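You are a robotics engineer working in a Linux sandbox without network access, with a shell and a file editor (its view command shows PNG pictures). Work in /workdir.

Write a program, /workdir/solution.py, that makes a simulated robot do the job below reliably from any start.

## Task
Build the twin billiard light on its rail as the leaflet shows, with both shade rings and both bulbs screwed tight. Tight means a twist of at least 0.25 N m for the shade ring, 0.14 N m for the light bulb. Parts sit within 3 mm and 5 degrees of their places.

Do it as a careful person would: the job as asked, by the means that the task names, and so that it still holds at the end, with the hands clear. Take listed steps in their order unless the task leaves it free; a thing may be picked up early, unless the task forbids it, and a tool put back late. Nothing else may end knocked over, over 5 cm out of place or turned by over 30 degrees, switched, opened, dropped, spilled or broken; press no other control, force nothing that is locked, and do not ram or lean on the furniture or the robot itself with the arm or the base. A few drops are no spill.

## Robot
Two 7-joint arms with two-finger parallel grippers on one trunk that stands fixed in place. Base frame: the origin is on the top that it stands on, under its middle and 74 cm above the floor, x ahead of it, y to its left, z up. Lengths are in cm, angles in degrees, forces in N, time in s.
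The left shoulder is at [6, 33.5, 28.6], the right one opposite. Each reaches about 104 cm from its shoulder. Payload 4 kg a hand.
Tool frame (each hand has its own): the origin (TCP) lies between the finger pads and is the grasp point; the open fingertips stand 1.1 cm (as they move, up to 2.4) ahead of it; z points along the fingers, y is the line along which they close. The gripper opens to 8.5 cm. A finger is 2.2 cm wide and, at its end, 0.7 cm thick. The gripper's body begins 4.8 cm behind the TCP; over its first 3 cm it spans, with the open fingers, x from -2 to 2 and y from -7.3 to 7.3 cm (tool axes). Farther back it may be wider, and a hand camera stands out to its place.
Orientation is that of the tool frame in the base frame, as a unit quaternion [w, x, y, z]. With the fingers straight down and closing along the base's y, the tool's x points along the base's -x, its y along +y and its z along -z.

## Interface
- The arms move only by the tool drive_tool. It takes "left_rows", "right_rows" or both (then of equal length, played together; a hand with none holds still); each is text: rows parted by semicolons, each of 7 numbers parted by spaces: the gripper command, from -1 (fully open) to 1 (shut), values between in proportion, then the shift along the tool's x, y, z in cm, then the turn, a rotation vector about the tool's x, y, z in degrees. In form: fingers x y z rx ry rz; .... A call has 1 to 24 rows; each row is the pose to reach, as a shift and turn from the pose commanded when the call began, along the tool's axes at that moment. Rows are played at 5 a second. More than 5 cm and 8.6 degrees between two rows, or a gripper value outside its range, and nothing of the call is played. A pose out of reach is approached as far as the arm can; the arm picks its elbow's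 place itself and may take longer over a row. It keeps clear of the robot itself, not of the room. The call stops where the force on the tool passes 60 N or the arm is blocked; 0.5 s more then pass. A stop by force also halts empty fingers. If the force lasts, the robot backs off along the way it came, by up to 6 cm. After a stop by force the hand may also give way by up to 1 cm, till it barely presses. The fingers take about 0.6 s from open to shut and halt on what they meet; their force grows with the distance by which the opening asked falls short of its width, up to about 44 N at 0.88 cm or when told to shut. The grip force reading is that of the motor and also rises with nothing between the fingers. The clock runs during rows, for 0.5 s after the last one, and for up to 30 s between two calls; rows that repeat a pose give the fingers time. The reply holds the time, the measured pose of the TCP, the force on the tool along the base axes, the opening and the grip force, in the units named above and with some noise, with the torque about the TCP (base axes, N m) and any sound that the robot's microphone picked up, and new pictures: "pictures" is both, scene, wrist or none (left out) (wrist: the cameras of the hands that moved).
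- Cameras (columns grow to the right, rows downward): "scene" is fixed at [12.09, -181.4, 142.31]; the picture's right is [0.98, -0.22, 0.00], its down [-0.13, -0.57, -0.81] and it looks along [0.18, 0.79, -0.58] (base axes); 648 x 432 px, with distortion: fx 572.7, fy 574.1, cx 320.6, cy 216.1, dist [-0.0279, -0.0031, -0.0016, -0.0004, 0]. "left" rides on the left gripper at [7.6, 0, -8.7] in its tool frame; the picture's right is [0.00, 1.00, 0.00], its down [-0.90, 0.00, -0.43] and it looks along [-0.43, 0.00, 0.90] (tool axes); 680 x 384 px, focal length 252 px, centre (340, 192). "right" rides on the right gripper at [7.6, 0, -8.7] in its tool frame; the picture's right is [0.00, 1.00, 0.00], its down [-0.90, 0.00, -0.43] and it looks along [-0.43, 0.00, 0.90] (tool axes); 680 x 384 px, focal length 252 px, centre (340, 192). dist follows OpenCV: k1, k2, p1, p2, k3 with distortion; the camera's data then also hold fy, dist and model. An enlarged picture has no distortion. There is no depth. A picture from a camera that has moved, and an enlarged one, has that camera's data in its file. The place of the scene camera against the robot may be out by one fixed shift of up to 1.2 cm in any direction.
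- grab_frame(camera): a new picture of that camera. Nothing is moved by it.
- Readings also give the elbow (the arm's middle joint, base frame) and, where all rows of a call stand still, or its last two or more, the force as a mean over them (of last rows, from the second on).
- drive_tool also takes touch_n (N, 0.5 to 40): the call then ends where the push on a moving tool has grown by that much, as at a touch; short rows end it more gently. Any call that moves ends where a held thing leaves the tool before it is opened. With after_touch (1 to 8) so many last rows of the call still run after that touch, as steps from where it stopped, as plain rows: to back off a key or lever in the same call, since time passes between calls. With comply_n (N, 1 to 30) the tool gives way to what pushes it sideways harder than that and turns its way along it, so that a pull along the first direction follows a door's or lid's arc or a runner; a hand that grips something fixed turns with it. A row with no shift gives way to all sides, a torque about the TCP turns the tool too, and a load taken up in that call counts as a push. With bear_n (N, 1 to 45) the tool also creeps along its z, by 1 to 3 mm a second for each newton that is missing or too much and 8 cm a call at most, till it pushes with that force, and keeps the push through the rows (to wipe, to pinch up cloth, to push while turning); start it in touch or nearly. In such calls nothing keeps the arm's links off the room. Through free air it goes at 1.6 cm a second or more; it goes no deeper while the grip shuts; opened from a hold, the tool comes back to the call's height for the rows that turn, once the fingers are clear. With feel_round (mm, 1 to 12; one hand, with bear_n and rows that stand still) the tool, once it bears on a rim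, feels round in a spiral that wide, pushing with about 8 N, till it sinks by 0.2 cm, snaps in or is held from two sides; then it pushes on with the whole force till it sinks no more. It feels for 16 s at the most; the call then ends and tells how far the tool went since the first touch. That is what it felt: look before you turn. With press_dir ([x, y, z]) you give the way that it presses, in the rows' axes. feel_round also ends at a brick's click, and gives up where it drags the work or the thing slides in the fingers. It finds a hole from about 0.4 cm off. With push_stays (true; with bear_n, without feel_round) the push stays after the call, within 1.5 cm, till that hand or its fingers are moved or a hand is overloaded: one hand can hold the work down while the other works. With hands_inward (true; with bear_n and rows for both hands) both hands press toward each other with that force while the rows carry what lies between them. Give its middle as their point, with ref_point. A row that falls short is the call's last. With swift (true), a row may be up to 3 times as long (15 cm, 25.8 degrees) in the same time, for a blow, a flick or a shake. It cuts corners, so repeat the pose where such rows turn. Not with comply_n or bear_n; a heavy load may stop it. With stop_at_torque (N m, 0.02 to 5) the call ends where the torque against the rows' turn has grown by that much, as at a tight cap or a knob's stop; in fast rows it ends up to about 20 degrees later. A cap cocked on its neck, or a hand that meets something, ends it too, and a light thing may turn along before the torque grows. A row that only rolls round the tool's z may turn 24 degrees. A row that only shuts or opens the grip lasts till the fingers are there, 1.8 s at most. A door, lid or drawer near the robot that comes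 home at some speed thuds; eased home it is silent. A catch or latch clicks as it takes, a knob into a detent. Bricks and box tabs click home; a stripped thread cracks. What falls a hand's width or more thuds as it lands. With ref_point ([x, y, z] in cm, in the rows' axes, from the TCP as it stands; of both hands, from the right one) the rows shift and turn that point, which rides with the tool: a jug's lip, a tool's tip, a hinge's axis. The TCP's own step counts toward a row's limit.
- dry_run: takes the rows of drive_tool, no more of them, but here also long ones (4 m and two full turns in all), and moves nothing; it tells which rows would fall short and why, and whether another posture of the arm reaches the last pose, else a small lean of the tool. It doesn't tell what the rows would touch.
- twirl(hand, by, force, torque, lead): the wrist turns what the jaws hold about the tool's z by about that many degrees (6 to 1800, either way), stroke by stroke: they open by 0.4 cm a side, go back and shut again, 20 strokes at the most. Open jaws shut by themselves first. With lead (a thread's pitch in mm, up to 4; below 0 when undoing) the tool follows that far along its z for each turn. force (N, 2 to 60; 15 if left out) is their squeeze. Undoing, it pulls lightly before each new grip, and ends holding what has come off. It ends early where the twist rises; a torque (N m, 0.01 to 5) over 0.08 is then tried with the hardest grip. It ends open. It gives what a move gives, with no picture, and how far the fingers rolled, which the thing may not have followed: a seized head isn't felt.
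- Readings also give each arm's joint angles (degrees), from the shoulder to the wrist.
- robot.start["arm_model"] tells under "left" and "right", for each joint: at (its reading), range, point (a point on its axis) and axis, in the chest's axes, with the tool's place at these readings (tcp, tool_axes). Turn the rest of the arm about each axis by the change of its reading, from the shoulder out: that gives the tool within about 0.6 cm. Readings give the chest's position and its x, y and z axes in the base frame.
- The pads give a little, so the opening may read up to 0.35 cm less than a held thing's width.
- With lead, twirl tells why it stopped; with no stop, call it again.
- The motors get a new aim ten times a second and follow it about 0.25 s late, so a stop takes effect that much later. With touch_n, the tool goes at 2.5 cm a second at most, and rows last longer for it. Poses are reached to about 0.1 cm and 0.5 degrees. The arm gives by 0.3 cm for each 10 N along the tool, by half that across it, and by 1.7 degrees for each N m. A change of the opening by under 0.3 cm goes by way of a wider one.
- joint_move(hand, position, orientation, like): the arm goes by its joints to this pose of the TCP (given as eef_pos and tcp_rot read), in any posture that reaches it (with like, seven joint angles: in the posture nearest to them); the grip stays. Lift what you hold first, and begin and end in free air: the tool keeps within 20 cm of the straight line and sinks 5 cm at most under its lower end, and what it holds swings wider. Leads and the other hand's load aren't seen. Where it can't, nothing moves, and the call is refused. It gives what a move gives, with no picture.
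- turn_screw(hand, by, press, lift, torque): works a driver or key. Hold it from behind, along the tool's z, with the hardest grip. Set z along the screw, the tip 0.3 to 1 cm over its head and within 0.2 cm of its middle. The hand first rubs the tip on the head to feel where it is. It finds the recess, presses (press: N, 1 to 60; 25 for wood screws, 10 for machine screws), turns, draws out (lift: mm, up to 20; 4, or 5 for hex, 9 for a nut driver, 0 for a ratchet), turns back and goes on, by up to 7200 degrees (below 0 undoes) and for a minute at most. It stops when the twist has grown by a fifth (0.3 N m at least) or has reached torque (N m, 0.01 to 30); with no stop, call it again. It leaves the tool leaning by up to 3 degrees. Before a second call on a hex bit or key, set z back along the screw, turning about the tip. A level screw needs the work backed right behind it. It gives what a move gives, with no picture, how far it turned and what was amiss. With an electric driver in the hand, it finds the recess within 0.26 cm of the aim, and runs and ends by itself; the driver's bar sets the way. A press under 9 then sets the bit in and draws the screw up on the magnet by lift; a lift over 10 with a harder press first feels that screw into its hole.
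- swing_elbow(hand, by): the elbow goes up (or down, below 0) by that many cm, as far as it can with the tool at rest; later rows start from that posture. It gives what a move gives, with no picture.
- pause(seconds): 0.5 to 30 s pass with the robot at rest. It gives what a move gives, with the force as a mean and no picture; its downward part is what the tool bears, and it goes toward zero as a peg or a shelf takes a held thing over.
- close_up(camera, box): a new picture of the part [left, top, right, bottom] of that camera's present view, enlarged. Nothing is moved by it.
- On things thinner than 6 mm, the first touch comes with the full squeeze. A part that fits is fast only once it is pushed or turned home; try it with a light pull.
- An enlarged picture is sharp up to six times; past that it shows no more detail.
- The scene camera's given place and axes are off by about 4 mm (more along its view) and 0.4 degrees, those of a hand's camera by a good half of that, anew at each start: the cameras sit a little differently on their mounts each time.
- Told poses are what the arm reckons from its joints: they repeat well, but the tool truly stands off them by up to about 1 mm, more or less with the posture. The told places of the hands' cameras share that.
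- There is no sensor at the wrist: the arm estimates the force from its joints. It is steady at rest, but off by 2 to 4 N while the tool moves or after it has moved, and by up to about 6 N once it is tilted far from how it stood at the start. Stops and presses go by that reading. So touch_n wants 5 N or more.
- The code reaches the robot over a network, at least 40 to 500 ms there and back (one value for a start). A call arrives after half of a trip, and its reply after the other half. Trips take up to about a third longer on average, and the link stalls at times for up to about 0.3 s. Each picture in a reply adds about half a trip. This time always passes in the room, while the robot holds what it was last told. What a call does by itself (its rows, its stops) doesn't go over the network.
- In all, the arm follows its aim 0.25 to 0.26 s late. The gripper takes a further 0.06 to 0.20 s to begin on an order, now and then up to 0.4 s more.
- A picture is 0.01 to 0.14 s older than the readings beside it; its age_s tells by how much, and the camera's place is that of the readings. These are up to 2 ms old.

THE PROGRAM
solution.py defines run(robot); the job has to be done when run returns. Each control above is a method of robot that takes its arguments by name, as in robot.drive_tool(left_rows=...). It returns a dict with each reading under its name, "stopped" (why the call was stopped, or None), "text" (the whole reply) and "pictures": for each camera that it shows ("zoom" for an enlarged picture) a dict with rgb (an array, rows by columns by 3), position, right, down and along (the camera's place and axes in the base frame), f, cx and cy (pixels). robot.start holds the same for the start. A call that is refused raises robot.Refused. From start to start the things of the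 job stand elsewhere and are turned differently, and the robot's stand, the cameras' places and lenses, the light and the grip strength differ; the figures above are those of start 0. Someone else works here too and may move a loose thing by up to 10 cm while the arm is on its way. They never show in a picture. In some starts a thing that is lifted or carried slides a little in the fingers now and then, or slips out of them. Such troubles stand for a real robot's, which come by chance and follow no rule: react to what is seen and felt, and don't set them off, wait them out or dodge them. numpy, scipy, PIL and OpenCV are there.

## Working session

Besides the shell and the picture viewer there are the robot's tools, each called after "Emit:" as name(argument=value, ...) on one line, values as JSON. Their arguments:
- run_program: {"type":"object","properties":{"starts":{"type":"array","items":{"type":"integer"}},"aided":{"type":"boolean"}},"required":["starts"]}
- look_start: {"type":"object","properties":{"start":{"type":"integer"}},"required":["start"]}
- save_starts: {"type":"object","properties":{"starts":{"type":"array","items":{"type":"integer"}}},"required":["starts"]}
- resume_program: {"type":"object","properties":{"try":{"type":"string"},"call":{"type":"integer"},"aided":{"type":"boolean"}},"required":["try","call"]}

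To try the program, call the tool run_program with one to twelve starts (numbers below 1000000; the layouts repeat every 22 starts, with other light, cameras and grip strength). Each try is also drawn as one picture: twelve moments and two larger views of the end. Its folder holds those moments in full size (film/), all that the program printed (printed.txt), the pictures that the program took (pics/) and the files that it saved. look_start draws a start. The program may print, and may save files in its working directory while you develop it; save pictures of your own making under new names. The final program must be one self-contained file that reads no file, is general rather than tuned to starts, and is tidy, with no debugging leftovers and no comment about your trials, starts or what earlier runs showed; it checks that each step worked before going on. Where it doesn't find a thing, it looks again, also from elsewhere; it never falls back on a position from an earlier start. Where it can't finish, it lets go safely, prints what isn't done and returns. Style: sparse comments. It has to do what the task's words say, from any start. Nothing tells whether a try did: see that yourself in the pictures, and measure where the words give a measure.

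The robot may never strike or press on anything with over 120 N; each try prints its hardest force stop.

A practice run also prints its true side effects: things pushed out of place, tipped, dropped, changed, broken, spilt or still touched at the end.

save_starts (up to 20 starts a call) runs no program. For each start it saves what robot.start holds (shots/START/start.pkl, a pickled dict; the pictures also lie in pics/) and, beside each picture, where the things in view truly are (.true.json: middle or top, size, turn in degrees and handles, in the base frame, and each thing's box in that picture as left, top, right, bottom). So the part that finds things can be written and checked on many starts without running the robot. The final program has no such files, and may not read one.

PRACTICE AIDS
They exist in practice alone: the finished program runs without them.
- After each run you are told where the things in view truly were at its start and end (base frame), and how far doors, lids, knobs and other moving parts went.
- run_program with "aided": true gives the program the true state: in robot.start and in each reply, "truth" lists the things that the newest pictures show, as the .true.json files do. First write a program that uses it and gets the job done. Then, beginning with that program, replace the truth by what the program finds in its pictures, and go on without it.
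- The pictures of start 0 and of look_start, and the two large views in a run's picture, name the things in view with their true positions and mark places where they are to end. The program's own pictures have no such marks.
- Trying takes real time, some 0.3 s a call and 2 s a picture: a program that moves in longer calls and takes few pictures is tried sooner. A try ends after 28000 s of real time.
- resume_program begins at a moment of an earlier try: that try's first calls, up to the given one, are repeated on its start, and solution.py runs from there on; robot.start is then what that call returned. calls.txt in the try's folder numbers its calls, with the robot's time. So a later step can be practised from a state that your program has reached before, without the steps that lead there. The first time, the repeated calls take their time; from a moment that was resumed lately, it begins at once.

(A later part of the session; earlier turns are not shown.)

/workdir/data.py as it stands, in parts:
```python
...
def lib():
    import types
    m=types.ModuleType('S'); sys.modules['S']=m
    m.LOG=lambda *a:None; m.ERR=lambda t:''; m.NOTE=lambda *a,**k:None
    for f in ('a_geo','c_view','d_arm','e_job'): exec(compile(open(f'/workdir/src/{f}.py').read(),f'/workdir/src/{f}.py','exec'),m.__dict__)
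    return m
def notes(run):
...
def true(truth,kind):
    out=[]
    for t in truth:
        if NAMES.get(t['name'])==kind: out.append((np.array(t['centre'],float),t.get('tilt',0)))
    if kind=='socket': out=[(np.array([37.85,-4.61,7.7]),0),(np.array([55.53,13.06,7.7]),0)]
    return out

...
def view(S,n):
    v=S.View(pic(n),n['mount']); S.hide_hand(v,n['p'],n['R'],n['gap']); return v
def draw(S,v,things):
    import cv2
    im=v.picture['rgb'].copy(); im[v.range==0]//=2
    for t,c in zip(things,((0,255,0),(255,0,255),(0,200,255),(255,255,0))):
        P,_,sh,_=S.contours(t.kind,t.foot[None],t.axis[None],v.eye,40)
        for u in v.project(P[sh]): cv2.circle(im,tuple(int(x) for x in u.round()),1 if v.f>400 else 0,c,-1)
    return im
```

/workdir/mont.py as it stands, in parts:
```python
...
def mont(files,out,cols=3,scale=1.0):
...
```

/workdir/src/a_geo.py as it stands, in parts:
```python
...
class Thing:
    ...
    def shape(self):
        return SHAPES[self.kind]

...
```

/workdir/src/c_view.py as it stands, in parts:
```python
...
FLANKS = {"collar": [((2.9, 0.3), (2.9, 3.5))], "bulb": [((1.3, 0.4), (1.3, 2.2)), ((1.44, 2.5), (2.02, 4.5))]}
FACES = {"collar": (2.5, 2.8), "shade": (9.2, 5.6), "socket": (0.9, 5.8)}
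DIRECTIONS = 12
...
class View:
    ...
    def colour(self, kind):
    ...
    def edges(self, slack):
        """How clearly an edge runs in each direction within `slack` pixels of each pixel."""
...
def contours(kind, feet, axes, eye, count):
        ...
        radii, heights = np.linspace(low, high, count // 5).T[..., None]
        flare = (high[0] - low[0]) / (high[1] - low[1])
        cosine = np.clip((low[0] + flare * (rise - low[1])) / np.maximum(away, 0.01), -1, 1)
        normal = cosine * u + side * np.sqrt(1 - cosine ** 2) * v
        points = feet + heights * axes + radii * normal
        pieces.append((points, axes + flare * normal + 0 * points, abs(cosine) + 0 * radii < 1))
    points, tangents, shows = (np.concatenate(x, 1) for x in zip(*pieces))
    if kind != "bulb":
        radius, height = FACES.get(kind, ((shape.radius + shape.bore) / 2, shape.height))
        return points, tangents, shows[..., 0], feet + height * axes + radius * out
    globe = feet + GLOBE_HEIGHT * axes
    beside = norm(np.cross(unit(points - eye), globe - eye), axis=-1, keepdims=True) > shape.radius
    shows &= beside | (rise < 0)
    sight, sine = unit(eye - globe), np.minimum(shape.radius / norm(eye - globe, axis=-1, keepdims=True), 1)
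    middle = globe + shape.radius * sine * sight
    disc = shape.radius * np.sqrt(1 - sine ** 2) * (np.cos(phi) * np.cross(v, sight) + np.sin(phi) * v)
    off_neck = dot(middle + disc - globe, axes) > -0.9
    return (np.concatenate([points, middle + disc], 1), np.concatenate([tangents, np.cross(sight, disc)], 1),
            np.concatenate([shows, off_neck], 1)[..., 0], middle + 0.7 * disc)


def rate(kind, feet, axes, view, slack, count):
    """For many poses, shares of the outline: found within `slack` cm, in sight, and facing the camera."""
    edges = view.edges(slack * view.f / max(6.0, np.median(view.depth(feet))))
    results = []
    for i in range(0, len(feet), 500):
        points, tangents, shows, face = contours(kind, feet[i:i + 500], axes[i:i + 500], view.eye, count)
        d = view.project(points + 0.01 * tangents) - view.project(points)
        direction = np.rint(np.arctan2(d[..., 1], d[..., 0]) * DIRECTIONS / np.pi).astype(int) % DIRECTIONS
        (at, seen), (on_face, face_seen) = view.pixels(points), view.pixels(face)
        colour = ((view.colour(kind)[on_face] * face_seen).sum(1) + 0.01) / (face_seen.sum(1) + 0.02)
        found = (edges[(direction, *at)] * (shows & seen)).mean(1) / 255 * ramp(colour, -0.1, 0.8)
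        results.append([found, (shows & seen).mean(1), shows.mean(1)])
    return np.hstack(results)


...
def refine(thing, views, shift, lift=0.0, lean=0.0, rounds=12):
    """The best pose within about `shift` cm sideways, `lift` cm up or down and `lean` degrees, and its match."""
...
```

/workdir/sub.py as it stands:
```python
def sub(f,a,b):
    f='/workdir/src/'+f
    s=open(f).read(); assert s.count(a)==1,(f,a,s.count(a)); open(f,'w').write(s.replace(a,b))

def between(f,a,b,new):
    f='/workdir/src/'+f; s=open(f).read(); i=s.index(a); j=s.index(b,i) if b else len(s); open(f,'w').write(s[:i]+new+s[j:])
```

```bash
cd /workdir && cat ev lg data.py dev/show.py; cat /tmp/plan.py; for s in 2 3 4; do echo == $s; ./ev 026_start$s | head -50; done
```

```text
#!/bin/bash
# ev run [pattern to leave out]
grep -v '^  ' /workdir/runs/$1/log.txt | grep -Ev "${2:-^zzz}" | sed 's/  */ /g; s/\[ /[/g' | cut -c1-${W:-200}
#!/bin/bash
# lg run pattern before after
grep -m${5:-1} -B${3:-3} -A${4:-8} -- "$2" /workdir/runs/$1/log.txt | sed 's/drive //; s/  */ /g; s/\[ /[/g; s/stopped in //; s/; the commanded pose is now the measured one//; s/array//g' | cut -c1-${W:-230}
import pickle,glob,json,sys,os,numpy as np
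from PIL import Image
NAMES = {'ribbed lamp collar': 'collar', 'shade gasket': 'gasket', 'lamp shade': 'shade', 'brass washer': 'washer', 'shade ring': 'ring', 'light bulb': 'bulb'}
np.set_printoptions(precision=2,suppress=True,linewidth=200)
def lib():
    import types
    m=types.ModuleType('S'); sys.modules['S']=m
    m.LOG=lambda *a:None; m.ERR=lambda t:''; m.NOTE=lambda *a,**k:None
    for f in ('a_geo','c_view','d_arm','e_job'): exec(compile(open(f'/workdir/src/{f}.py').read(),f'/workdir/src/{f}.py','exec'),m.__dict__)
    return m
def notes(run):
    d=glob.glob(f'/workdir/runs/{run}')[0]
    N=pickle.load(open(d+'/notes.pkl','rb'))
    J=[(f,json.load(open(f))) for f in sorted(glob.glob(d+'/pics/*.json'),key=lambda f:int(os.path.basename(f).split('_')[0]))]
    i=0
    for n in N:
        if not n['pic']: continue
        for k in range(i,len(J)):
            j=J[k][1]
            if j['f']==n['pic']['f'] and j['cx']==n['pic']['cx'] and j['cy']==n['pic']['cy'] and np.allclose(j['position'],n['pic']['position']):
                n['file']=J[k][0][:-5]+'.png'; i=k; break
    return N
def pic(n): return dict(n['pic'],rgb=np.array(Image.open(n['file']).convert('RGB')))
def true(truth,kind):
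    out=[]
    for t in truth:
        if NAMES.get(t['name'])==kind: out.append((np.array(t['centre'],float),t.get('tilt',0)))
    if kind=='socket': out=[(np.array([37.85,-4.61,7.7]),0),(np.array([55.53,13.06,7.7]),0)]
    return out

def job(S,state):
    st=pickle.load(open('/workdir/shots/0/start.pkl','rb'))
    class R:
        start=st
        def grab_frame(s,camera): return st
    j=S.Job(R())
    T=[S.Thing(k,np.array(f),np.array(a)) for k,f,a in state['things']]
    j.bench=b=S.Bench(T[:2],T[2:14]); b.holders=T[14:]; b.front=np.array(state['front'])
    j.todo=[(T[i],T[k]) for i,k in state['todo']]; j.arm=j.arms[state['arm']]
    return j
def view(S,n):
    v=S.View(pic(n),n['mount']); S.hide_hand(v,n['p'],n['R'],n['gap']); return v
def draw(S,v,things):
    import cv2
    im=v.picture['rgb'].copy(); im[v.range==0]//=2
    for t,c in zip(things,((0,255,0),(255,0,255),(0,200,255),(255,255,0))):
        P,_,sh,_=S.contours(t.kind,t.foot[None],t.axis[None],v.eye,40)
        for u in v.project(P[sh]): cv2.circle(im,tuple(int(x) for x in u.round()),1 if v.f>400 else 0,c,-1)
    return im
import sys; sys.path.insert(0,'/workdir')
from data import *; from mont import mont
# show.py run:call:count ...
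ims=[]
for a in sys.argv[1:]:
    r,c,k=a.split(':'); N=[n for n in notes(r) if n.get('file') and n['n']>=int(c)][:int(k)]
    print(r,[(n['n'],n['by']) for n in N]); ims+=[n['file'] for n in N]
mont(ims,'/tmp/m.png',3,0.62)
SEED=100; TIMES=2
PLAN=[('collar','gasket'),('collar','shade'),('collar','washer'),('washer','ring'),('washer','ring'),('washer','ring'),('bulb',),('bulb',),('bulb',),('bulb',)]
== 2
survey socket [([55.6, 13.3], 0.62), ([37.7, -4.1], 0.67)]
survey collar [([49.2, -17.0], 0.61), ([68.1, 2.1], 0.56), ([30.9, -36.2], 0.44), ([87.4, 21.0], 0.39)]
survey gasket [([74.7, 8.3], 0.78), ([42.8, -23.3], 0.69)]
survey shade [([71.1, 29.5], 0.71), ([21.7, -19.7], 0.59)]
survey washer [([80.9, 14.6], 0.8), ([36.5, -29.7], 0.8)]
survey ring [([87.4, 21.0], 0.77), ([30.2, -36.0], 0.63), ([68.8, 2.2], 0.4), ([48.6, -17.3], 0.39)]
survey bulb [([36.0, 20.6], 0.41), ([55.9, -10.6], 0.49), ([61.6, -4.9], 0.56), ([40.7, 25.4], 0.37)]
calibrated right [-0.02 0.3 -0.26 -0.12 0.48 -0.09 37.65 -4.55 10.67] 1.3
calibrated left [0.12 0.1 0.1 -0.01 0.04 -0.04 55.48 13.11 10.71] 0.5
FIT 49 collar 1
choose collar left 1.4 [67.95 2.13 5.56] yaw 0 z [0.17 0. -0.98] 5.8 False [28. 59. 0. 57. 6. 55. -31.]
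confirm collar [0.09 -0.35 0. ] 0.91 ERR [-0.01 -0.02 0. ] tilt 0/0
confirm collar [-0.01 -0.01 0. ] 0.9 ERR [-0.02 -0.03 0. ] tilt 0/0
confirm collar [0.01 0.03 0. ] 0.74 ERR [-0.01 0. 0. ] tilt 0/0
held collar [0.01 -0.05 0.08] 0.77 0.2 slid [0.01 -0.04 0.07] 0.78 0.4 0.006 ERR [-0. -0.03 0.09] tilt 0/1
FORCED SLIP collar 4
TROUBLE the left arm stopped: the held thing left the tool
search collar [56.77 10.04 0. ] [([60.5, 7.3, 3.6], 1, 0.65), ([45.3, 3.1, 3.8], 95, 0.49), ([46.2, 4.0, 4.0], 86, 0.47)] TRUE [60.6 7.3 3.6] tilt 0
closer [60.6 7.52 3.93] [-0.05 -0.14 0.99] 0.65 ERR [0. 0.22 0.33] tilt 8/0
FIT 84 collar 1
choose collar left 0.5 [60.51 7.27 5.71] yaw -35 z [0.05 0.14 -0.99] 5.8 False [29. 54. 0. 68. 9. 60. 1.]
confirm collar [-0.02 -0.2 -0.24] 0.84 ERR [-0.02 0.01 0.09] tilt 1/0
confirm collar [0.13 -0.37 0.02] 0.02 TRUE [56.1 2.1 3.6] tilt 0
TROUBLE the collar isn't where it was
search collar [60.58 7.31 0. ] [([56.1, 2.1, 3.7], 0, 0.66), ([55.7, 1.5, 4.0], 26, 0.48), ([45.3, 2.5, 3.2], 93, 0.48)] TRUE [56.1 2.1 3.6] tilt 0
closer [56.2 2.35 3.94] [-0.07 -0.13 0.99] 0.67 ERR [0.1 0.25 0.34] tilt 8/0
FIT 110 collar 1
choose collar left 0.5 [56.07 2.12 5.72] yaw -29 z [0.07 0.13 -0.99] 5.8 False [36. 52. 0. 72. 10. 57. -12.]
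confirm collar [-0.07 -0.17 -0.25] 0.85 ERR [0.03 0.08 0.08] tilt 1/0
confirm collar [-0.03 -0.03 0. ] 0.76 ERR [0. 0.06 0.09] tilt 0/0
confirm collar [-0.04 0.08 -0.03] 0.6 ERR [-0.04 0.13 0.06] tilt 2/0
held collar [-0.02 0.03 -0.19] 0.63 3.2 slid [0.02 0.05 -0.13] 0.59 4.7 0.019 ERR [-0.05 0.05 0.02] tilt 3/5
FORCED SLIP collar 1
TROUBLE the left arm stopped: the held thing left the tool
search collar [54.91 5.44 0. ] [([55.9, 3.4, 3.7], 0, 0.66), ([48.0, 5.7, 6.5], 97, 0.43), ([48.9, 4.2, 4.9], 101, 0.43)] TRUE [56. 3.4 3.6] tilt 0
closer [55.92 3.4 3.63] [-0. 0. 1.] 0.73 ERR [-0.08 0. 0.03] tilt 0/0
FIT 145 collar 1
choose collar left 0.2 [55.92 3.4 5.4 ] yaw -45 z [0. 0. -1.] 5.8 False [31. 51. 0. 75. -0. 54. 14.]
confirm collar [0.02 0.05 0. ] 0.85 ERR [-0.06 0.06 0. ] tilt 0/0
confirm collar [-0. 0. 0.] 0.82 ERR [-0.07 0.06 0. ] tilt 0/0
confirm collar [-0.01 0.01 0. ] 0.57 ERR [-0.08 0.06 0. ] tilt 0/0
held collar [-0.02 0.03 -0.03] 0.47 1.7 slid [-1.09 1.32 0.54] 0.53 25.5 0.001 ERR [-0.13 0.09 -0.06] tilt 2/1
TROUBLE the collar doesn't show in the fingers
search collar [55.87 3.43 0. ] [([55.9, 3.4, 3.7], 0, 0.66), ([45.9, 6.4, 3.5], 72, 0.42), ([45.4, 2.7, 3.3], 92, 0.41)] ERR [-0.03 0.03 0. ] tilt 1/0
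closer [55.91 3.39 3.65] [-0. -0. 1.] 0.73 ERR [0.01 -0.01 0.05] tilt 0/0
FIT 180 collar 1
choose collar left 0.2 [55.91 3.39 5.4 ] yaw -45 z [0. 0. -1.] 5.8 False [31. 51. 0. 75. -0. 54. 14.]
confirm collar [-0. 0.03 0. ] 0.85 ERR [0. 0.01 0. ] tilt 0/0
confirm collar [-0.01 -0.02 0. ] 0.82 ERR [-0.01 -0. 0. ] tilt 0/0
confirm collar [-0.02 0.04 0. ] 0.53 ERR [-0.02 0.04 0. ] tilt 0/0
== 3
survey socket [([37.6, -4.6], 0.7), ([55.3, 12.9], 0.62)]
survey collar [([48.9, -17.2], 0.65), ([68.0, 1.7], 0.57), ([30.5, -35.8], 0.4), ([87.4, 20.5], 0.39)]
survey gasket [([74.7, 7.9], 0.78), ([42.6, -23.5], 0.76)]
survey shade [([71.1, 29.1], 0.72), ([21.4, -20.1], 0.69)]
survey washer [([80.9, 14.2], 0.81), ([36.3, -30.5], 0.58)]
survey ring [([87.5, 20.7], 0.74), ([29.8, -36.3], 0.7), ([68.4, 2.2], 0.39), ([48.4, -17.9], 0.38)]
survey bulb [([55.9, -11.0], 0.5), ([61.6, -5.3], 0.57), ([31.7, -35.9], 0.36), ([30.2, 19.6], 0.27)]
calibrated right [0.07 -0.2 -0.23 0.11 0.05 0.09 37.89 -4.54 10.68] 0.9
calibrated left [-0.22 0.02 0.22 -0.13 -0.17 0.13 55.51 13.15 10.69] 1.1
FIT 49 collar 1
choose collar left 1.4 [67.83 1.74 5.56] yaw 0 z [0.17 0. -0.98] 5.8 False [29. 60. 0. 56. 6. 55. -32.]
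confirm collar [0.24 0.07 0. ] 0.91 ERR [0.03 0.01 0. ] tilt 0/0
confirm collar [-0. 0.04 0. ] 0.91 ERR [0.03 0.05 0. ] tilt 0/0
confirm collar [-0.02 -0.04 0. ] 0.76 ERR [0.01 0.01 0. ] tilt 0/0
held collar [0.04 -0.01 -0.01] 0.8 0.8 slid [0.04 -0.01 -0.02] 0.79 0.8 -0.004 ERR [0.03 0.05 -0.03] tilt 1/1
socket [0.01 -0.01 -0. ] 0.9
held collar [-0.04 -0.05 0.02] 0.79 0.9 slid [-0.04 -0.05 0.02] 0.79 1.0 -0.003 ERR [-0.06 0.03 0.01] tilt 1/0
held collar [0. 0.04 0.01] 0.82 0.4 slid [0.01 0.05 0.01] 0.81 0.7 -0.007 ERR [0.01 0.07 0.03] tilt 0/1
put collar [55.51 13.19 4.73]
socket [0.03 -0.01 -0. ] 0.91
inspect collar [-0.01 0.03 0.03] 0.85 askew [0.02 0.04 0.02] 1 0.85 0.005 ERR [0.04 0.05 0.03] tilt 0/0
FIT 81 collar 0
choose collar right 0.1 [48.86 -17.22 5.4 ] yaw 30 z [0. 0. -1.] 5.8 False [20. 39. 0. 103. -0. 38. 10.]
confirm collar [0.33 -0.05 0. ] 0.87 ERR [0.09 0.03 0. ] tilt 0/0
confirm collar [-0. -0.02 0. ] 0.79 ERR [0.09 0.01 0. ] tilt 0/0
confirm collar [0.02 -0.01 0. ] 0.54 ERR [0.11 0.01 0. ] tilt 0/0
TROUBLE the collar isn't where it was
search collar [49.19 -17.29 0. ] [([49.2, -17.2, 3.7], 0, 0.64), ([49.2, -17.2, 3.7], 1, 0.63), ([49.2, -17.3, 3.7], 2, 0.63)] ERR [0.09 0.01 0. ] tilt 0/0
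closer [49.21 -17.22 3.64] [-0. -0. 1.] 0.73 ERR [0.11 0.08 0.04] tilt 0/0
FIT 109 collar 0
choose collar right 0.1 [49.21 -17.22 5.4 ] yaw 30 z [0. 0. -1.] 5.8 False [20. 39. 0. 103. -0. 38. 10.]
confirm collar [-0.04 -0.04 0. ] 0.85 ERR [0.07 0.03 0. ] tilt 0/0
confirm collar [0.02 -0.03 0. ] 0.79 ERR [0.09 0. 0. ] tilt 0/0
confirm collar [-0.02 0. 0. ] 0.55 ERR [0.06 0. 0. ] tilt 0/0
TROUBLE the collar isn't where it was
search collar [49.19 -17.3 0. ] [([49.2, -17.3, 3.7], 1, 0.64), ([49.2, -17.2, 3.7], 0, 0.64), ([49.0, -17.3, 3.6], 7, 0.56)] ERR [0.09 0. 0. ] tilt 0/0
closer [49.2 -17.23 3.63] [-0. -0. 1.] 0.73 ERR [0.1 0.07 0.03] tilt 0/0
FIT 137 collar 0
choose collar right 0.1 [49.2 -17.23 5.4 ] yaw 30 z [0. 0. -1.] 5.8 False [20. 39. 0. 103. -0. 38. 10.]
confirm collar [-0.01 -0.04 0. ] 0.86 ERR [0.09 0.03 0. ] tilt 0/0
confirm collar [-0.02 -0.04 0. ] 0.8 ERR [0.07 -0. 0. ] tilt 0/0
confirm collar [0.02 -0. 0. ] 0.55 ERR [0.08 -0.01 0. ] tilt 0/0
TROUBLE the collar isn't where it was
search collar [49.17 -17.3 0. ] [([49.2, -17.3, 3.7], 1, 0.64), ([49.1, -17.0, 3.9], 8, 0.58), ([49.1, -17.8, 4.2], 19, 0.48)] ERR [0.07 -0. 0. ] tilt 0/0
closer [49.21 -17.23 3.64] [-0. -0. 1.] 0.73 ERR [0.11 0.07 0.04] tilt 0/0
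FIT 165 collar 0
choose collar right 0.1 [49.21 -17.23 5.4 ] yaw 30 z [0. 0. -1.] 5.8 False [20. 39. 0. 103. -0. 38. 10.]
confirm collar [-0.03 -0.05 0. ] 0.85 ERR [0.09 0.02 0. ] tilt 0/0
confirm collar [-0.02 -0.01 0. ] 0.78 ERR [0.07 0.01 0. ] tilt 0/0
confirm collar [0. 0. 0.] 0.53 ERR [0.07 0.02 0. ] tilt 0/0
== 4
survey socket [([37.6, -4.6], 0.7), ([55.4, 13.1], 0.61)]
survey collar [([48.9, -17.3], 0.68), ([68.0, 1.6], 0.62), ([87.3, 20.8], 0.45), ([30.4, -35.9], 0.39)]
survey gasket [([42.5, -23.7], 0.78), ([74.6, 8.1], 0.77)]
survey shade [([21.3, -20.1], 0.71), ([71.1, 29.6], 0.64)]
survey washer [([81.0, 14.5], 0.76), ([36.0, -30.2], 0.73)]
survey ring [([87.3, 20.8], 0.67), ([29.7, -36.5], 0.69), ([68.8, 1.6], 0.47), ([71.0, 29.2], 0.44)]
survey bulb [([55.6, -10.8], 0.6), ([61.3, -5.0], 0.75), ([26.2, 16.6], 0.32), ([41.2, 29.6], 0.32)]
calibrated right [0.12 -0.16 -0.11 0.02 -0.09 -0.22 37.76 -4.62 10.69] 0.6
calibrated left [-0.03 -0.17 0.44 0.02 0.03 -0.21 55.54 13.06 10.7 ] 0.7
FIT 49 collar 1
choose collar left 1.4 [67.87 1.65 5.56] yaw 0 z [0.17 0. -0.98] 5.8 False [29. 60. 0. 56. 6. 55. -32.]
confirm collar [0.22 0.11 0. ] 0.9 ERR [0.04 -0.05 0. ] tilt 0/0
confirm collar [-0.01 -0.01 0. ] 0.9 ERR [0.03 -0.05 0. ] tilt 0/0
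confirm collar [-0.04 -0.01 0. ] 0.71 ERR [-0.01 -0.06 0. ] tilt 0/0
held collar [0.09 -0.07 0.08] 0.78 0.6 slid [0.09 -0.07 0.08] 0.78 0.6 -0.002 ERR [0.02 0.01 0.04] tilt 1/0
socket [-0. -0.02 -0. ] 0.89
held collar [-0.03 -0. -0.01] 0.75 0.4 slid [-0.02 -0. -0.01] 0.75 0.3 0.003 ERR [0.02 0.03 0.03] tilt 0/0
held collar [0.02 -0.03 -0.02] 0.74 0.4 slid [-0.69 0.11 -0.49] 0.72 7.1 -0.056 ERR [0.05 -0.06 0.08] tilt 0/1
put collar [55.52 13.03 4.78]
socket [0.01 0.01 -0. ] 0.89
inspect collar [-0.07 -0.03 0.1 ] 0.83 askew [-0.07 -0.05 0.08] 1 0.84 0.003 ERR [0.07 -0.08 0.1 ] tilt 0/0
FIT 78 collar 0
choose collar right 0.1 [48.86 -17.33 5.4 ] yaw 30 z [0. 0. -1.] 5.8 False [20. 39. 0. 103. -0. 38. 10.]
confirm collar [0.22 -0.01 0. ] 0.86 ERR [-0.02 -0.04 0. ] tilt 0/0
confirm collar [0.01 0. 0. ] 0.8 ERR [-0.01 -0.04 0. ] tilt 0/0
confirm collar [-0.04 -0.01 0. ] 0.56 ERR [-0.05 -0.05 0. ] tilt 0/0
held collar [-0.03 0.05 -0.06] 0.53 1.8 slid [-0.8 -0.36 -0.29] 0.56 8.8 -0.011 ERR [-0.11 -0.06 -0.04] tilt 2/0
TROUBLE the collar doesn't show in the fingers
search collar [49.03 -17.34 0. ] [([49.0, -17.3, 3.6], 0, 0.64), ([49.0, -17.1, 3.8], 6, 0.57), ([49.2, -17.7, 4.0], 12, 0.54)] ERR [-0.07 -0.04 0.01] tilt 0/0
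closer [49.28 -17.46 3.9 ] [-0.11 0.1 0.99] 0.65 ERR [0.18 -0.16 0.3 ] tilt 9/0
FIT 115 collar 0
choose collar right 0.5 [49.07 -17.29 5.68] yaw 35 z [0.11 -0.1 -0.99] 5.8 False [25. 38. 0. 107. 15. 32. -3.]
confirm collar [-0.22 0.14 -0.3 ] 0.87 ERR [-0.04 -0.02 -0.01] tilt 0/0
confirm collar [-0. -0.01 0.03] 0.8 ERR [-0.04 -0.03 0.03] tilt 0/0
confirm collar [-0.15 -0.17 0.08] 0.61 ERR [-0.2 -0.2 0.11] tilt 5/0
held collar [-0.01 0.14 0.05] 0.6 7.6 slid [0.21 -0.11 0.11] 0.6 11.5 0.009 ERR [-0.34 -0.07 0.09] tilt 8/7
socket [0. -0.02 -0. ] 0.9
held collar [0.4 0.23 0.01] 0.71 6.1 slid [0.4 0.24 0.02] 0.71 6.3 0.001 ERR [-0.05 -0.06 -0.02] tilt 6/6
held collar [0.01 0. -0.01] 0.73 0.2 slid [0.01 -0.01 -0.01] 0.73 0.4 0.006 ERR [-0.09 0.03 0. ] tilt 0/0
put collar [37.75 -4.61 4.73]
socket [0.02 0.03 -0. ] 0.87
inspect collar [-0.06 -0.01 -0. ] 0.85 askew [-0.05 0. 0.03] 0 0.85 0.001 ERR [-0.07 -0.02 -0. ] tilt 0/0
FIT 148 gasket 0
choose gasket right 18.6 [42.55 -23.7 4.05] yaw 15 z [0. 0. -1.] 5.8 True [14. 35. 0. 119. -0. 26. 1.]
confirm gasket [0.18 -0.02 0. ] 0.95 ERR [-0.07 -0.02 -0.05] tilt 0/0
confirm gasket [0. 0. 0.] 0.93 ERR [-0.07 -0.02 -0.05] tilt 0/0
confirm gasket [0.03 0.01 0. ] 0.91 ERR [-0.03 -0.01 -0.05] tilt 0/0
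FIT 164 gasket 0
choose gasket right 0.1 [47.57 -15.66 4.17] yaw 30 z [0. 0. -1.] 1.1 False [22. 40. 0. 105. -0. 35. 8.]
confirm gasket [-0.01 0.27 0. ] 0.95 ERR [-0.04 0.03 -0.05] tilt 0/0
```

```bash
cd /workdir && cat > dev/v8.py <<'E'
import sys; sys.path.insert(0,'/workdir')
from data import *; from mont import mont
import cv2
S=lib()
ims=[]
for run,c0,k in (('026_start3',81,3),('026_start3',49,3)):
    N=[n for n in notes(run) if n.get('file') and n['n']>=c0 and n['by']=='confirm'][:k]
    for n in N[1:]:
        v=view(S,n); c=min(true(n['truth'],'collar'),key=lambda t:np.linalg.norm(t[0]-n['p']))[0]
        t=S.Thing('collar',c-[0,0,1.9])
        f,s=S.refine(t,[v],0.5)
        print(n['n'],v.f,s)
        im=draw(S,v,[f]); ims.append(im)
        ims.append(np.dstack([v.colour('collar')*255]*3).astype(np.uint8))
        ims.append(np.dstack([v.edges(0).max(0)]*3))
fs=[]
for i,im in enumerate(ims): Image.fromarray(im).save(f'/tmp/i{i}.png'); fs.append(f'/tmp/i{i}.png')
mont(fs,'/tmp/m.png',3,0.62)
E
python dev/v8.py; cat mont.py
```

```text
87 619.2 0.7980026246741971
89 539.6 0.541144407114836
54 611.4 0.9132531844854731
56 527.9 0.7651936122068705
import sys
from PIL import Image
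def mont(files,out,cols=3,scale=1.0):
    ims=[Image.open(f).convert('RGB') if isinstance(f,str) else Image.fromarray(f) for f in files]
    w=int(max(i.width for i in ims)*scale);h=int(max(i.height for i in ims)*scale)
    rows=(len(ims)+cols-1)//cols
    W=Image.new('RGB',(w*cols,h*rows))
    for k,i in enumerate(ims):
        if scale!=1: i=i.resize((int(i.width*scale),int(i.height*scale)),Image.LANCZOS)
        W.paste(i,(w*(k%cols),h*(k//cols)))
    W.save(out)
if __name__=='__main__':
    mont(sys.argv[4:],sys.argv[1],int(sys.argv[2]),float(sys.argv[3]))
```

View /tmp/m.png

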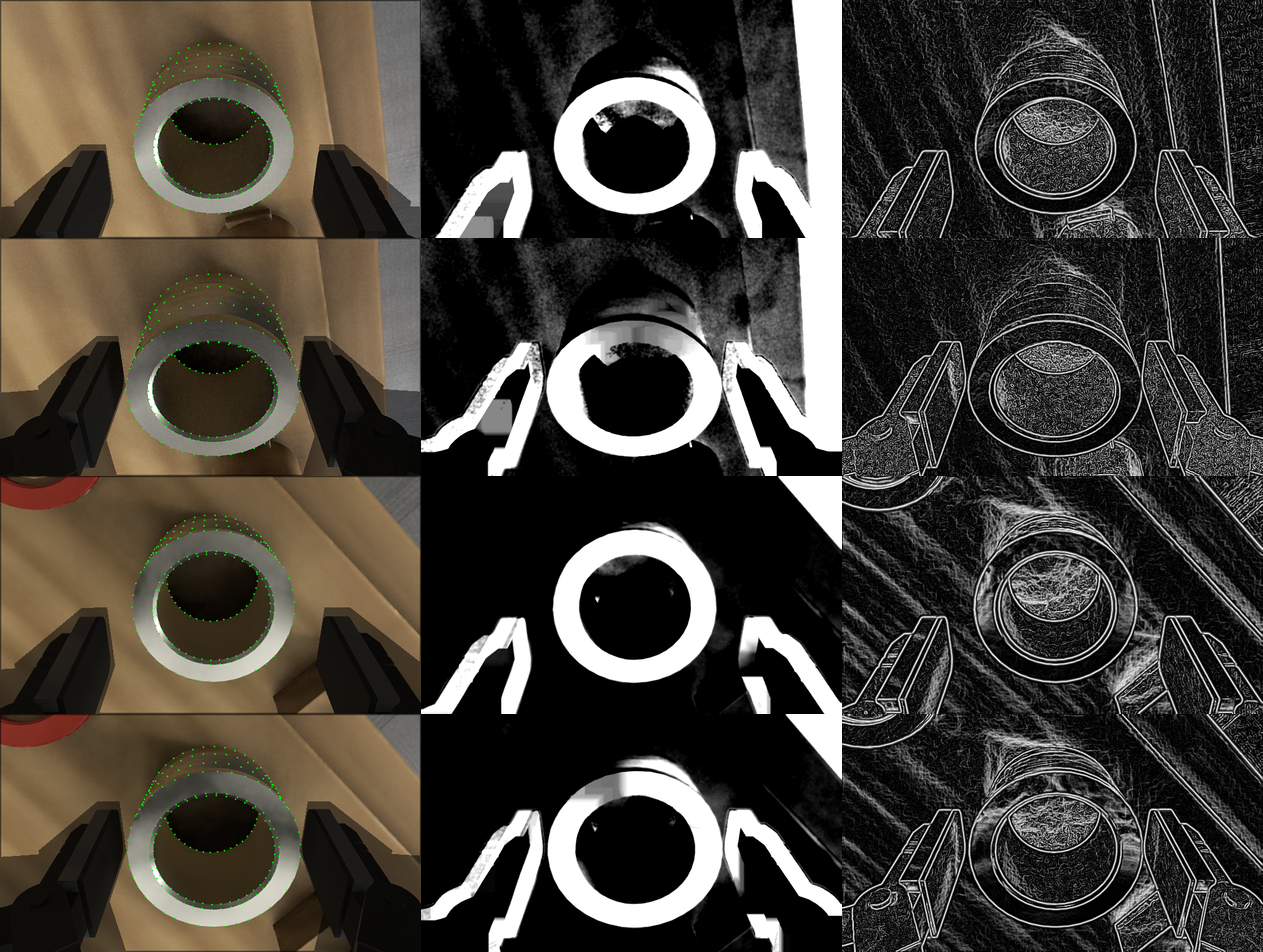

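```bash
cd /workdir && python - <<'E'
from sub import *
f='src/c_view.py'
sub(f,'''FACES = {"collar": (2.5, 2.8), "shade": (9.2, 5.6), "socket": (0.9, 5.8)}''','''# Circles on which the colour shows, as (radius, height).
FACES = {"collar": [(2.55, 3.8), (2.5, 2.8)], "gasket": [(2.47, 0.5)], "shade": [(9.2, 5.6)], "washer": [(2.47, 0.3)],
         "ring": [(2.39, 1.4)], "socket": [(0.9, 5.8)]}''')
sub(f,'''        radius, height = FACES.get(kind, ((shape.radius + shape.bore) / 2, shape.height))
        return points, tangents, shows[..., 0], feet + height * axes + radius * out
''','''        return points, tangents, shows[..., 0], np.array([feet + h * axes + r * out for r, h in FACES[kind]])
''')
sub(f,'''[..., 0], middle + 0.7 * disc)''','''[..., 0], (middle + 0.7 * disc)[None])''')
sub(f,'''        colour = ((view.colour(kind)[on_face] * face_seen).sum(1) + 0.01) / (face_seen.sum(1) + 0.02)
''','''        colour = np.max(((view.colour(kind)[on_face] * face_seen).sum(2) + 0.01) / (face_seen.sum(2) + 0.02), 0)
''')
E
python dev/v8.py
X='^(survey|calibrated|confirm|socket|held|put|inspect|shade check|choose)'
for s in 0 1; do echo == $s; ./ev 026_start$s "$X" | head -60; done
```

```text
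87 619.2 0.7980026246741971
89 539.6 0.541144407114836
54 611.4 0.9132531844854731
56 527.9 0.7651936122068705
== 0
FIT 48 collar 1
FORCED SLIP collar 7
TROUBLE the left arm stopped: the held thing left the tool
search collar [51.12 14.27 0. ] [([59.8, 1.3, 3.7], 0, 0.62), ([45.6, 2.6, 3.8], 66, 0.47), ([46.7, 4.4, 4.8], 66, 0.44)] TRUE [59.9 1.3 3.6] tilt 180
closer [59.85 1.27 3.66] [0. -0. 1.] 0.79 ERR [-0.05 -0.03 0.06] tilt 0/180
FIT 82 collar 1
TROUBLE the collar doesn't show in the fingers
search collar [59.84 1.29 0. ] [([59.9, 1.3, 3.6], 0, 0.7), ([59.7, 1.2, 3.5], 7, 0.65), ([60.2, 1.1, 3.9], 14, 0.59)] ERR [-0.06 -0.01 0.01] tilt 0/180
closer [59.89 1.27 3.64] [-0. -0. 1.] 0.79 ERR [-0.01 -0.03 0.04] tilt 0/180
FIT 115 collar 1
TROUBLE the collar doesn't show in the fingers
search collar [59.86 1.29 0. ] [([59.8, 1.3, 3.6], 0, 0.69), ([59.7, 1.2, 3.6], 6, 0.65), ([60.1, 1.4, 3.9], 10, 0.61)] ERR [-0.04 -0.01 0.02] tilt 1/180
closer [59.86 1.24 3.66] [-0. -0. 1.] 0.78 ERR [-0.04 -0.06 0.06] tilt 0/180
FIT 150 collar 1
FORCED SLIP collar 9
TROUBLE the left arm stopped: the held thing left the tool
search collar [51.59 15.36 0. ] [([49.4, 7.0, 6.7], 1, 0.67), ([49.4, 7.1, 6.6], 0, 0.67), ([49.4, 7.1, 6.7], 0, 0.66)] TRUE [49.4 7.1 6.6] tilt 0
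closer [49.39 7.04 6.67] [-0. 0. 1.] 0.84 ERR [-0.01 -0.06 0.07] tilt 0/0
FIT 184 collar 1
FIT 218 collar 0
FORCED SLIP collar 1
TROUBLE the right arm stopped: the held thing left the tool
search collar [43.76 -13.82 0. ] [([48.0, -16.7, 3.6], 1, 0.68), ([48.0, -16.7, 3.6], 1, 0.68), ([48.1, -17.0, 4.1], 13, 0.52)] TRUE [48. -16.8 3.6] tilt 0
closer [48.01 -16.74 3.6 ] [-0. -0. 1.] 0.8 ERR [0.01 0.06 -0. ] tilt 0/0
FIT 252 collar 0
FORCED SLIP collar 4
TROUBLE the right arm stopped: the held thing left the tool
search collar [36.61 -9.15 0. ] [([41.4, -12.2, 3.7], 1, 0.68), ([41.5, -13.0, 3.6], 36, 0.41), ([40.8, -12.1, 4.6], 24, 0.41)] TRUE [41.3 -12.2 3.6] tilt 0
closer [41.38 -12.16 3.59] [-0. -0. 1.] 0.8 ERR [0.08 0.04 -0.01] tilt 0/0
FIT 287 collar 0
FIT 318 gasket 0
FIT 333 gasket 0
FORCED SLIP gasket 0
TROUBLE the right arm stopped: the held thing left the tool
search gasket [38.48 -12.5 0. ] [([41.2, -15.8, 1.9], 0, 0.8), ([41.1, -15.7, 2.2], 19, 0.61), ([41.1, -15.7, 2.4], 19, 0.57)] TRUE [41.1 -15.8 2. ] tilt 0
closer [41.18 -15.77 1.86] [0.01 0. 1. ] 0.95 ERR [0.08 0.03 -0.14] tilt 0/0
FIT 369 gasket 0
FORCED SLIP gasket 1
TROUBLE the right arm stopped: the held thing left the tool
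search gasket [37.28 -11.02 0. ] [([41.4, -15.8, 2.0], 1, 0.8), ([41.3, -15.8, 2.0], 11, 0.71), ([41.3, -15.7, 2.1], 13, 0.69)] TRUE [41.3 -15.8 2. ] tilt 0
closer [41.36 -15.8 1.86] [0. 0. 1.] 0.95 ERR [0.06 0. -0.14] tilt 0/0
FIT 405 gasket 0
FIT 439 gasket 1
FIT 456 gasket 1
FORCED SLIP gasket 4
TROUBLE the left arm stopped: the held thing left the tool
search gasket [59.33 10.42 0. ] [([62.5, 10.2, 2.0], 1, 0.78), ([62.5, 10.2, 2.0], 2, 0.78), ([62.5, 10.2, 2.1], 6, 0.73)] TRUE [62.6 10.1 2. ] tilt 0
closer [62.57 10.12 1.93] [-0. -0. 1.] 0.94 ERR [-0.03 0.02 -0.07] tilt 0/0
FIT 493 gasket 1
FORCED SLIP gasket 0
TROUBLE the left arm stopped: the held thing left the tool
search gasket [60.98 10.72 0. ] [([62.3, 9.8, 2.0], 0, 0.78), ([62.3, 9.8, 2.0], 5, 0.76), ([62.3, 9.9, 2.1], 11, 0.69)] TRUE [62.3 9.8 2. ] tilt 0
closer [62.29 9.77 1.93] [-0. 0. 1.] 0.94 ERR [-0.01 -0.03 -0.07] tilt 0/0
FIT 530 gasket 1
TROUBLE the left arm stopped: stopped in row 5 (left hand): the held thing left the tool; the commanded pose is now the measured one
search gasket [61.08 10.27 0. ] [([62.5, 10.8, 2.0], 0, 0.75), ([62.5, 10.8, 2.0], 1, 0.74), ([62.4, 10.8, 2.0], 6, 0.71)] TRUE [62.5 10.8 2. ] tilt 0
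closer [62.44 10.78 1.94] [0. -0. 1.] 0.91 ERR [-0.06 -0.02 -0.06] tilt 0/0
FIT 565 gasket 1
== 1
FIT 49 collar 1
FORCED SLIP collar 3
TROUBLE the left arm stopped: the held thing left the tool
search collar [58.72 8.74 0. ] [([64.2, 5.3, 3.7], 1, 0.64), ([44.8, 2.7, 2.8], 90, 0.48), ([48.1, 5.7, 6.4], 82, 0.43)] TRUE [64.2 5.3 3.6] tilt 0
closer [64.21 5.32 3.69] [-0.01 -0.01 1. ] 0.79 ERR [0.01 0.02 0.09] tilt 1/0
FIT 85 collar 1
FORCED SLIP collar 10
TROUBLE the left arm stopped: the held thing left the tool
search collar [51.2 14.27 0. ] [([35.1, 15.0, 2.9], 91, 0.45), ([35.1, 15.0, 2.9], 89, 0.45), ([47.0, 4.9, 5.3], 113, 0.45)] TRUE [35.1 15. 2.9] tilt 90
closer [35.16 15.07 2.87] [-0.79 0.62 0. ] 0.66 ERR [0.06 0.07 -0.03] tilt 90/90
FIT 120 collar 1
TROUBLE the collar lies where no hand can take it
search collar [35.16 15.07 0. ] [([35.2, 15.0, 3.0], 89, 0.54), ([35.2, 15.0, 3.0], 91, 0.54), ([46.5, 2.3, 4.9], 60, 0.62)] ERR [0.06 0.07 -0.03] tilt 90/90
closer [35.15 15.06 2.84] [0.79 -0.61 0. ] 0.67 ERR [0.05 0.06 -0.06] tilt 90/90
FIT 136 collar 1
TROUBLE the collar lies where no hand can take it
search collar [35.15 15.06 0. ] [([35.3, 15.0, 3.0], 88, 0.55), ([35.3, 15.0, 3.0], 92, 0.55), ([48.3, 3.8, 4.5], 60, 0.63)] ERR [0.05 0.06 -0.06] tilt 90/90
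closer [35.18 15.04 2.91] [0.79 -0.62 -0. ] 0.66 ERR [0.08 0.04 0.01] tilt 90/90
FIT 152 collar 1
TROUBLE the collar lies where no hand can take it
search collar [35.18 15.04 0. ] [([35.2, 15.0, 3.0], 88, 0.54), ([35.2, 15.0, 3.0], 92, 0.54), ([46.8, 2.1, 4.3], 60, 0.63)] ERR [0.08 0.04 0.01] tilt 90/90
closer [35.17 15.03 2.92] [0.79 -0.61 -0. ] 0.66 ERR [0.07 0.03 0.02] tilt 90/90
FIT 169 collar 1
TROUBLE the collar lies where no hand can take it
search collar [35.17 15.03 0. ] [([35.3, 15.0, 3.0], 88, 0.55), ([35.3, 15.0, 3.0], 92, 0.55), ([47.0, 2.0, 4.0], 60, 0.63)] ERR [0.07 0.03 0.02] tilt 90/90
closer [35.1 15.07 2.82] [0.79 -0.61 -0. ] 0.66 ERR [0. 0.07 -0.08] tilt 90/90
FIT 185 collar 1
TROUBLE the collar lies where no hand can take it
search collar [35.1 15.07 0. ] [([35.3, 14.9, 3.0], 92, 0.55), ([35.3, 15.0, 3.0], 88, 0.55), ([46.9, 2.1, 4.1], 60, 0.62)] ERR [0. 0.07 -0.08] tilt 90/90
closer [35.18 15.05 2.92] [-0.79 0.62 0. ] 0.66 ERR [0.08 0.05 0.02] tilt 90/90
FIT 202 collar 1
TROUBLE the collar lies where no hand can take it
search collar [35.18 15.05 0. ] [([35.3, 15.0, 3.0], 89, 0.54), ([35.3, 15.0, 3.0], 92, 0.54), ([48.5, 3.9, 4.4], 60, 0.62)] ERR [0.08 0.05 0.02] tilt 90/90
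closer [35.16 15.06 2.9 ] [0.79 -0.62 -0. ] 0.67 ERR [0.06 0.06 0. ] tilt 90/90
FIT 218 collar 1
TROUBLE the collar lies where no hand can take it
search collar [35.16 15.06 0. ] [([35.2, 15.0, 3.0], 91, 0.55), ([35.2, 15.0, 3.0], 88, 0.55), ([46.7, 2.2, 4.4], 60, 0.63)] ERR [0.06 0.06 0. ] tilt 90/90
closer [35.17 15.04 2.91] [-0.79 0.62 0. ] 0.65 ERR [0.07 0.04 0.01] tilt 90/90
FIT 235 collar 1
TROUBLE the collar lies where no hand can take it
search collar [35.17 15.04 0. ] [([35.3, 15.0, 3.0], 92, 0.55), ([35.3, 15.0, 3.0], 88, 0.55), ([47.0, 2.0, 3.9], 60, 0.63)] ERR [0.07 0.04 0.01] tilt 90/90
closer [35.16 15.07 2.87] [-0.79 0.62 0. ] 0.66 ERR [0.06 0.07 -0.03] tilt 90/90
FIT 251 collar 1
TROUBLE the collar lies where no hand can take itTraceback (most recent call last):
  File "<stdin>", line 3, in <module>
  File "/workdir/sub.py", line 3, in sub
    s=open(f).read(); assert s.count(a)==1,(f,a,s.count(a)); open(f,'w').write(s.replace(a,b))
      ~~~~^^^
FileNotFoundError: [Errno 2] No such file or directory: '/workdir/src/src/c_view.py'
```

```bash
cd /workdir && cat sub.py && python - <<'E'
from sub import *
f='c_view.py'
sub(f,'''FACES = {"collar": (2.5, 2.8), "shade": (9.2, 5.6), "socket": (0.9, 5.8)}''','''# Circles on which the colour shows, as (radius, height).
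FACES = {"collar": [(2.55, 3.8), (2.5, 2.8)], "gasket": [(2.47, 0.5)], "shade": [(9.2, 5.6)], "washer": [(2.47, 0.3)],
         "ring": [(2.39, 1.4)], "socket": [(0.9, 5.8)]}''')
sub(f,'''        radius, height = FACES.get(kind, ((shape.radius + shape.bore) / 2, shape.height))
        return points, tangents, shows[..., 0], feet + height * axes + radius * out
''','''        return points, tangents, shows[..., 0], np.array([feet + h * axes + r * out for r, h in FACES[kind]])
''')
sub(f,'''[..., 0], middle + 0.7 * disc)''','''[..., 0], (middle + 0.7 * disc)[None])''')
sub(f,'''        colour = ((view.colour(kind)[on_face] * face_seen).sum(1) + 0.01) / (face_seen.sum(1) + 0.02)
''','''        colour = np.max(((view.colour(kind)[on_face] * face_seen).sum(2) + 0.01) / (face_seen.sum(2) + 0.02), 0)
''')
E
python dev/v8.py; ls runs/026_start1; cat shots/1/pics/*scene*.true.json | python -c "
import json,sys
for t in json.load(sys.stdin): print({k:v for k,v in t.items() if k!='box'})" | cut -c1-220
```

```text
def sub(f,a,b):
    f='/workdir/src/'+f
    s=open(f).read(); assert s.count(a)==1,(f,a,s.count(a)); open(f,'w').write(s.replace(a,b))

def between(f,a,b,new):
    f='/workdir/src/'+f; s=open(f).read(); i=s.index(a); j=s.index(b,i) if b else len(s); open(f,'w').write(s[:i]+new+s[j:])
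87 619.2 0.8556919170545917
89 539.6 0.8295847750865052
54 611.4 0.9132531844854731
56 527.9 0.8802828194474815
calls.txt
film
film.png
log.txt
notes.pkl
pics
printed.txt
solution.py
states.pklTraceback (most recent call last):
  File "<string>", line 3, in <module>
    for t in json.load(sys.stdin): print({k:v for k,v in t.items() if k!='box'})
                                                         ^^^^^^^
AttributeError: 'str' object has no attribute 'items'
```

```bash
cd /workdir && python - <<'E'
import json,glob,numpy as np
m=np.array([46.69,4.225]);al=np.array([.7071,.7071]);ac=np.array([.7071,-.7071])
for s in range(22):
    seen={}
    for f in glob.glob(f'shots/{s}/pics/*.true.json'):
        j=json.load(open(f))
        j=j if isinstance(j,list) else j.get('things',j)
        for t in j: seen[t['name']]=t
    for k,t in seen.items():
        if 'leaf' in k or s==0 and k not in ('ribbed lamp collar','shade gasket','lamp shade','brass washer','shade ring','light bulb'):
            c=np.array(t.get('centre',t.get('top')))
            print(s,k,c,'u,v',((c[:2]-m)@al).round(1),((c[:2]-m)@ac).round(1),{a:b for a,b in t.items() if a not in('box','name','centre')})
E
python mont.py /tmp/m.png 3 0.8 shots/{1,3,10,11,14,20}/pics/000_scene.png
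```

```text
0 light rail [46.7  4.2  6.2] u,v -0.0 0.0 {'size': [44.0, 7.2, 9.0], 'yaw': 45.0, 'tilt': 0, 'foot_top_z': [1.7, 10.7]}
0 billiard light leaflet [27.5 29.6 13.3] u,v 4.4 -31.5 {'size': [42.0, 19.3, 26.5], 'yaw': 44.0, 'tilt': 0, 'foot_top_z': [0.0, 26.5]}
0 lamp work board [50.6  0.4  2.3] u,v 0.1 5.5 {'size': [92.0, 33.0, 4.5], 'yaw': 45.0, 'tilt': 0, 'foot_top_z': [0.0, 4.5]}
1 billiard light leaflet [36.9 33.2 13.3] u,v 13.6 -27.4 {'size': [42.0, 19.3, 26.5], 'yaw': 41.0, 'tilt': 0, 'foot_top_z': [0.0, 26.5]}
3 billiard light leaflet [34.3 32.9 13.3] u,v 11.5 -29.0 {'size': [42.0, 19.3, 26.5], 'yaw': 43.0, 'tilt': 0, 'foot_top_z': [0.0, 26.5]}
4 billiard light leaflet [29.  28.3 13.3] u,v 4.5 -29.5 {'size': [42.0, 19.3, 26.5], 'yaw': 41.0, 'tilt': 0, 'foot_top_z': [0.0, 26.5]}
6 billiard light leaflet [24.9 24.8 13.3] u,v -0.9 -30.0 {'size': [42.0, 19.3, 26.5], 'yaw': 46.0, 'tilt': 0, 'foot_top_z': [0.0, 26.5]}
7 billiard light leaflet [22.8 22.9 13.3] u,v -3.7 -30.1 {'size': [42.0, 19.3, 26.5], 'yaw': 45.0, 'tilt': 0, 'foot_top_z': [0.0, 26.5]}
8 billiard light leaflet [25.  22.5 13.3] u,v -2.4 -28.3 {'size': [42.0, 19.3, 26.5], 'yaw': 34.0, 'tilt': 0, 'foot_top_z': [0.0, 26.5]}
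9 billiard light leaflet [30.7 28.6 13.3] u,v 5.9 -28.5 {'size': [42.0, 19.3, 26.5], 'yaw': 56.0, 'tilt': 0, 'foot_top_z': [0.0, 26.5]}
11 billiard light leaflet [32.1 29.2 13.3] u,v 7.3 -28.0 {'size': [42.0, 19.3, 26.5], 'yaw': 32.0, 'tilt': 0, 'foot_top_z': [0.0, 26.5]}
12 billiard light leaflet [23.2 21.1 13.3] u,v -4.7 -28.5 {'size': [42.0, 19.3, 26.5], 'yaw': 48.0, 'tilt': 0, 'foot_top_z': [0.0, 26.5]}
13 billiard light leaflet [24.8 21.8 13.3] u,v -3.1 -27.9 {'size': [42.0, 19.3, 26.5], 'yaw': 31.0, 'tilt': 0, 'foot_top_z': [0.0, 26.5]}
15 billiard light leaflet [28.3 24.5 13.3] u,v 1.3 -27.3 {'size': [42.0, 19.3, 26.5], 'yaw': 35.0, 'tilt': 0, 'foot_top_z': [0.0, 26.5]}
18 billiard light leaflet [24.8 19.5 13.3] u,v -4.7 -26.3 {'size': [42.0, 19.3, 26.5], 'yaw': 46.0, 'tilt': 0, 'foot_top_z': [0.0, 26.5]}
19 billiard light leaflet [24.5 23.6 13.3] u,v -2.0 -29.4 {'size': [42.0, 19.3, 26.5], 'yaw': 42.0, 'tilt': 0, 'foot_top_z': [0.0, 26.5]}
20 billiard light leaflet [33.5 29.1 13.3] u,v 8.3 -26.9 {'size': [42.0, 19.3, 26.5], 'yaw': 51.0, 'tilt': 0, 'foot_top_z': [0.0, 26.5]}
21 billiard light leaflet [35.2 30.  13.3] u,v 10.1 -26.4 {'size': [42.0, 19.3, 26.5], 'yaw': 42.0, 'tilt': 0, 'foot_top_z': [0.0, 26.5]}
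```

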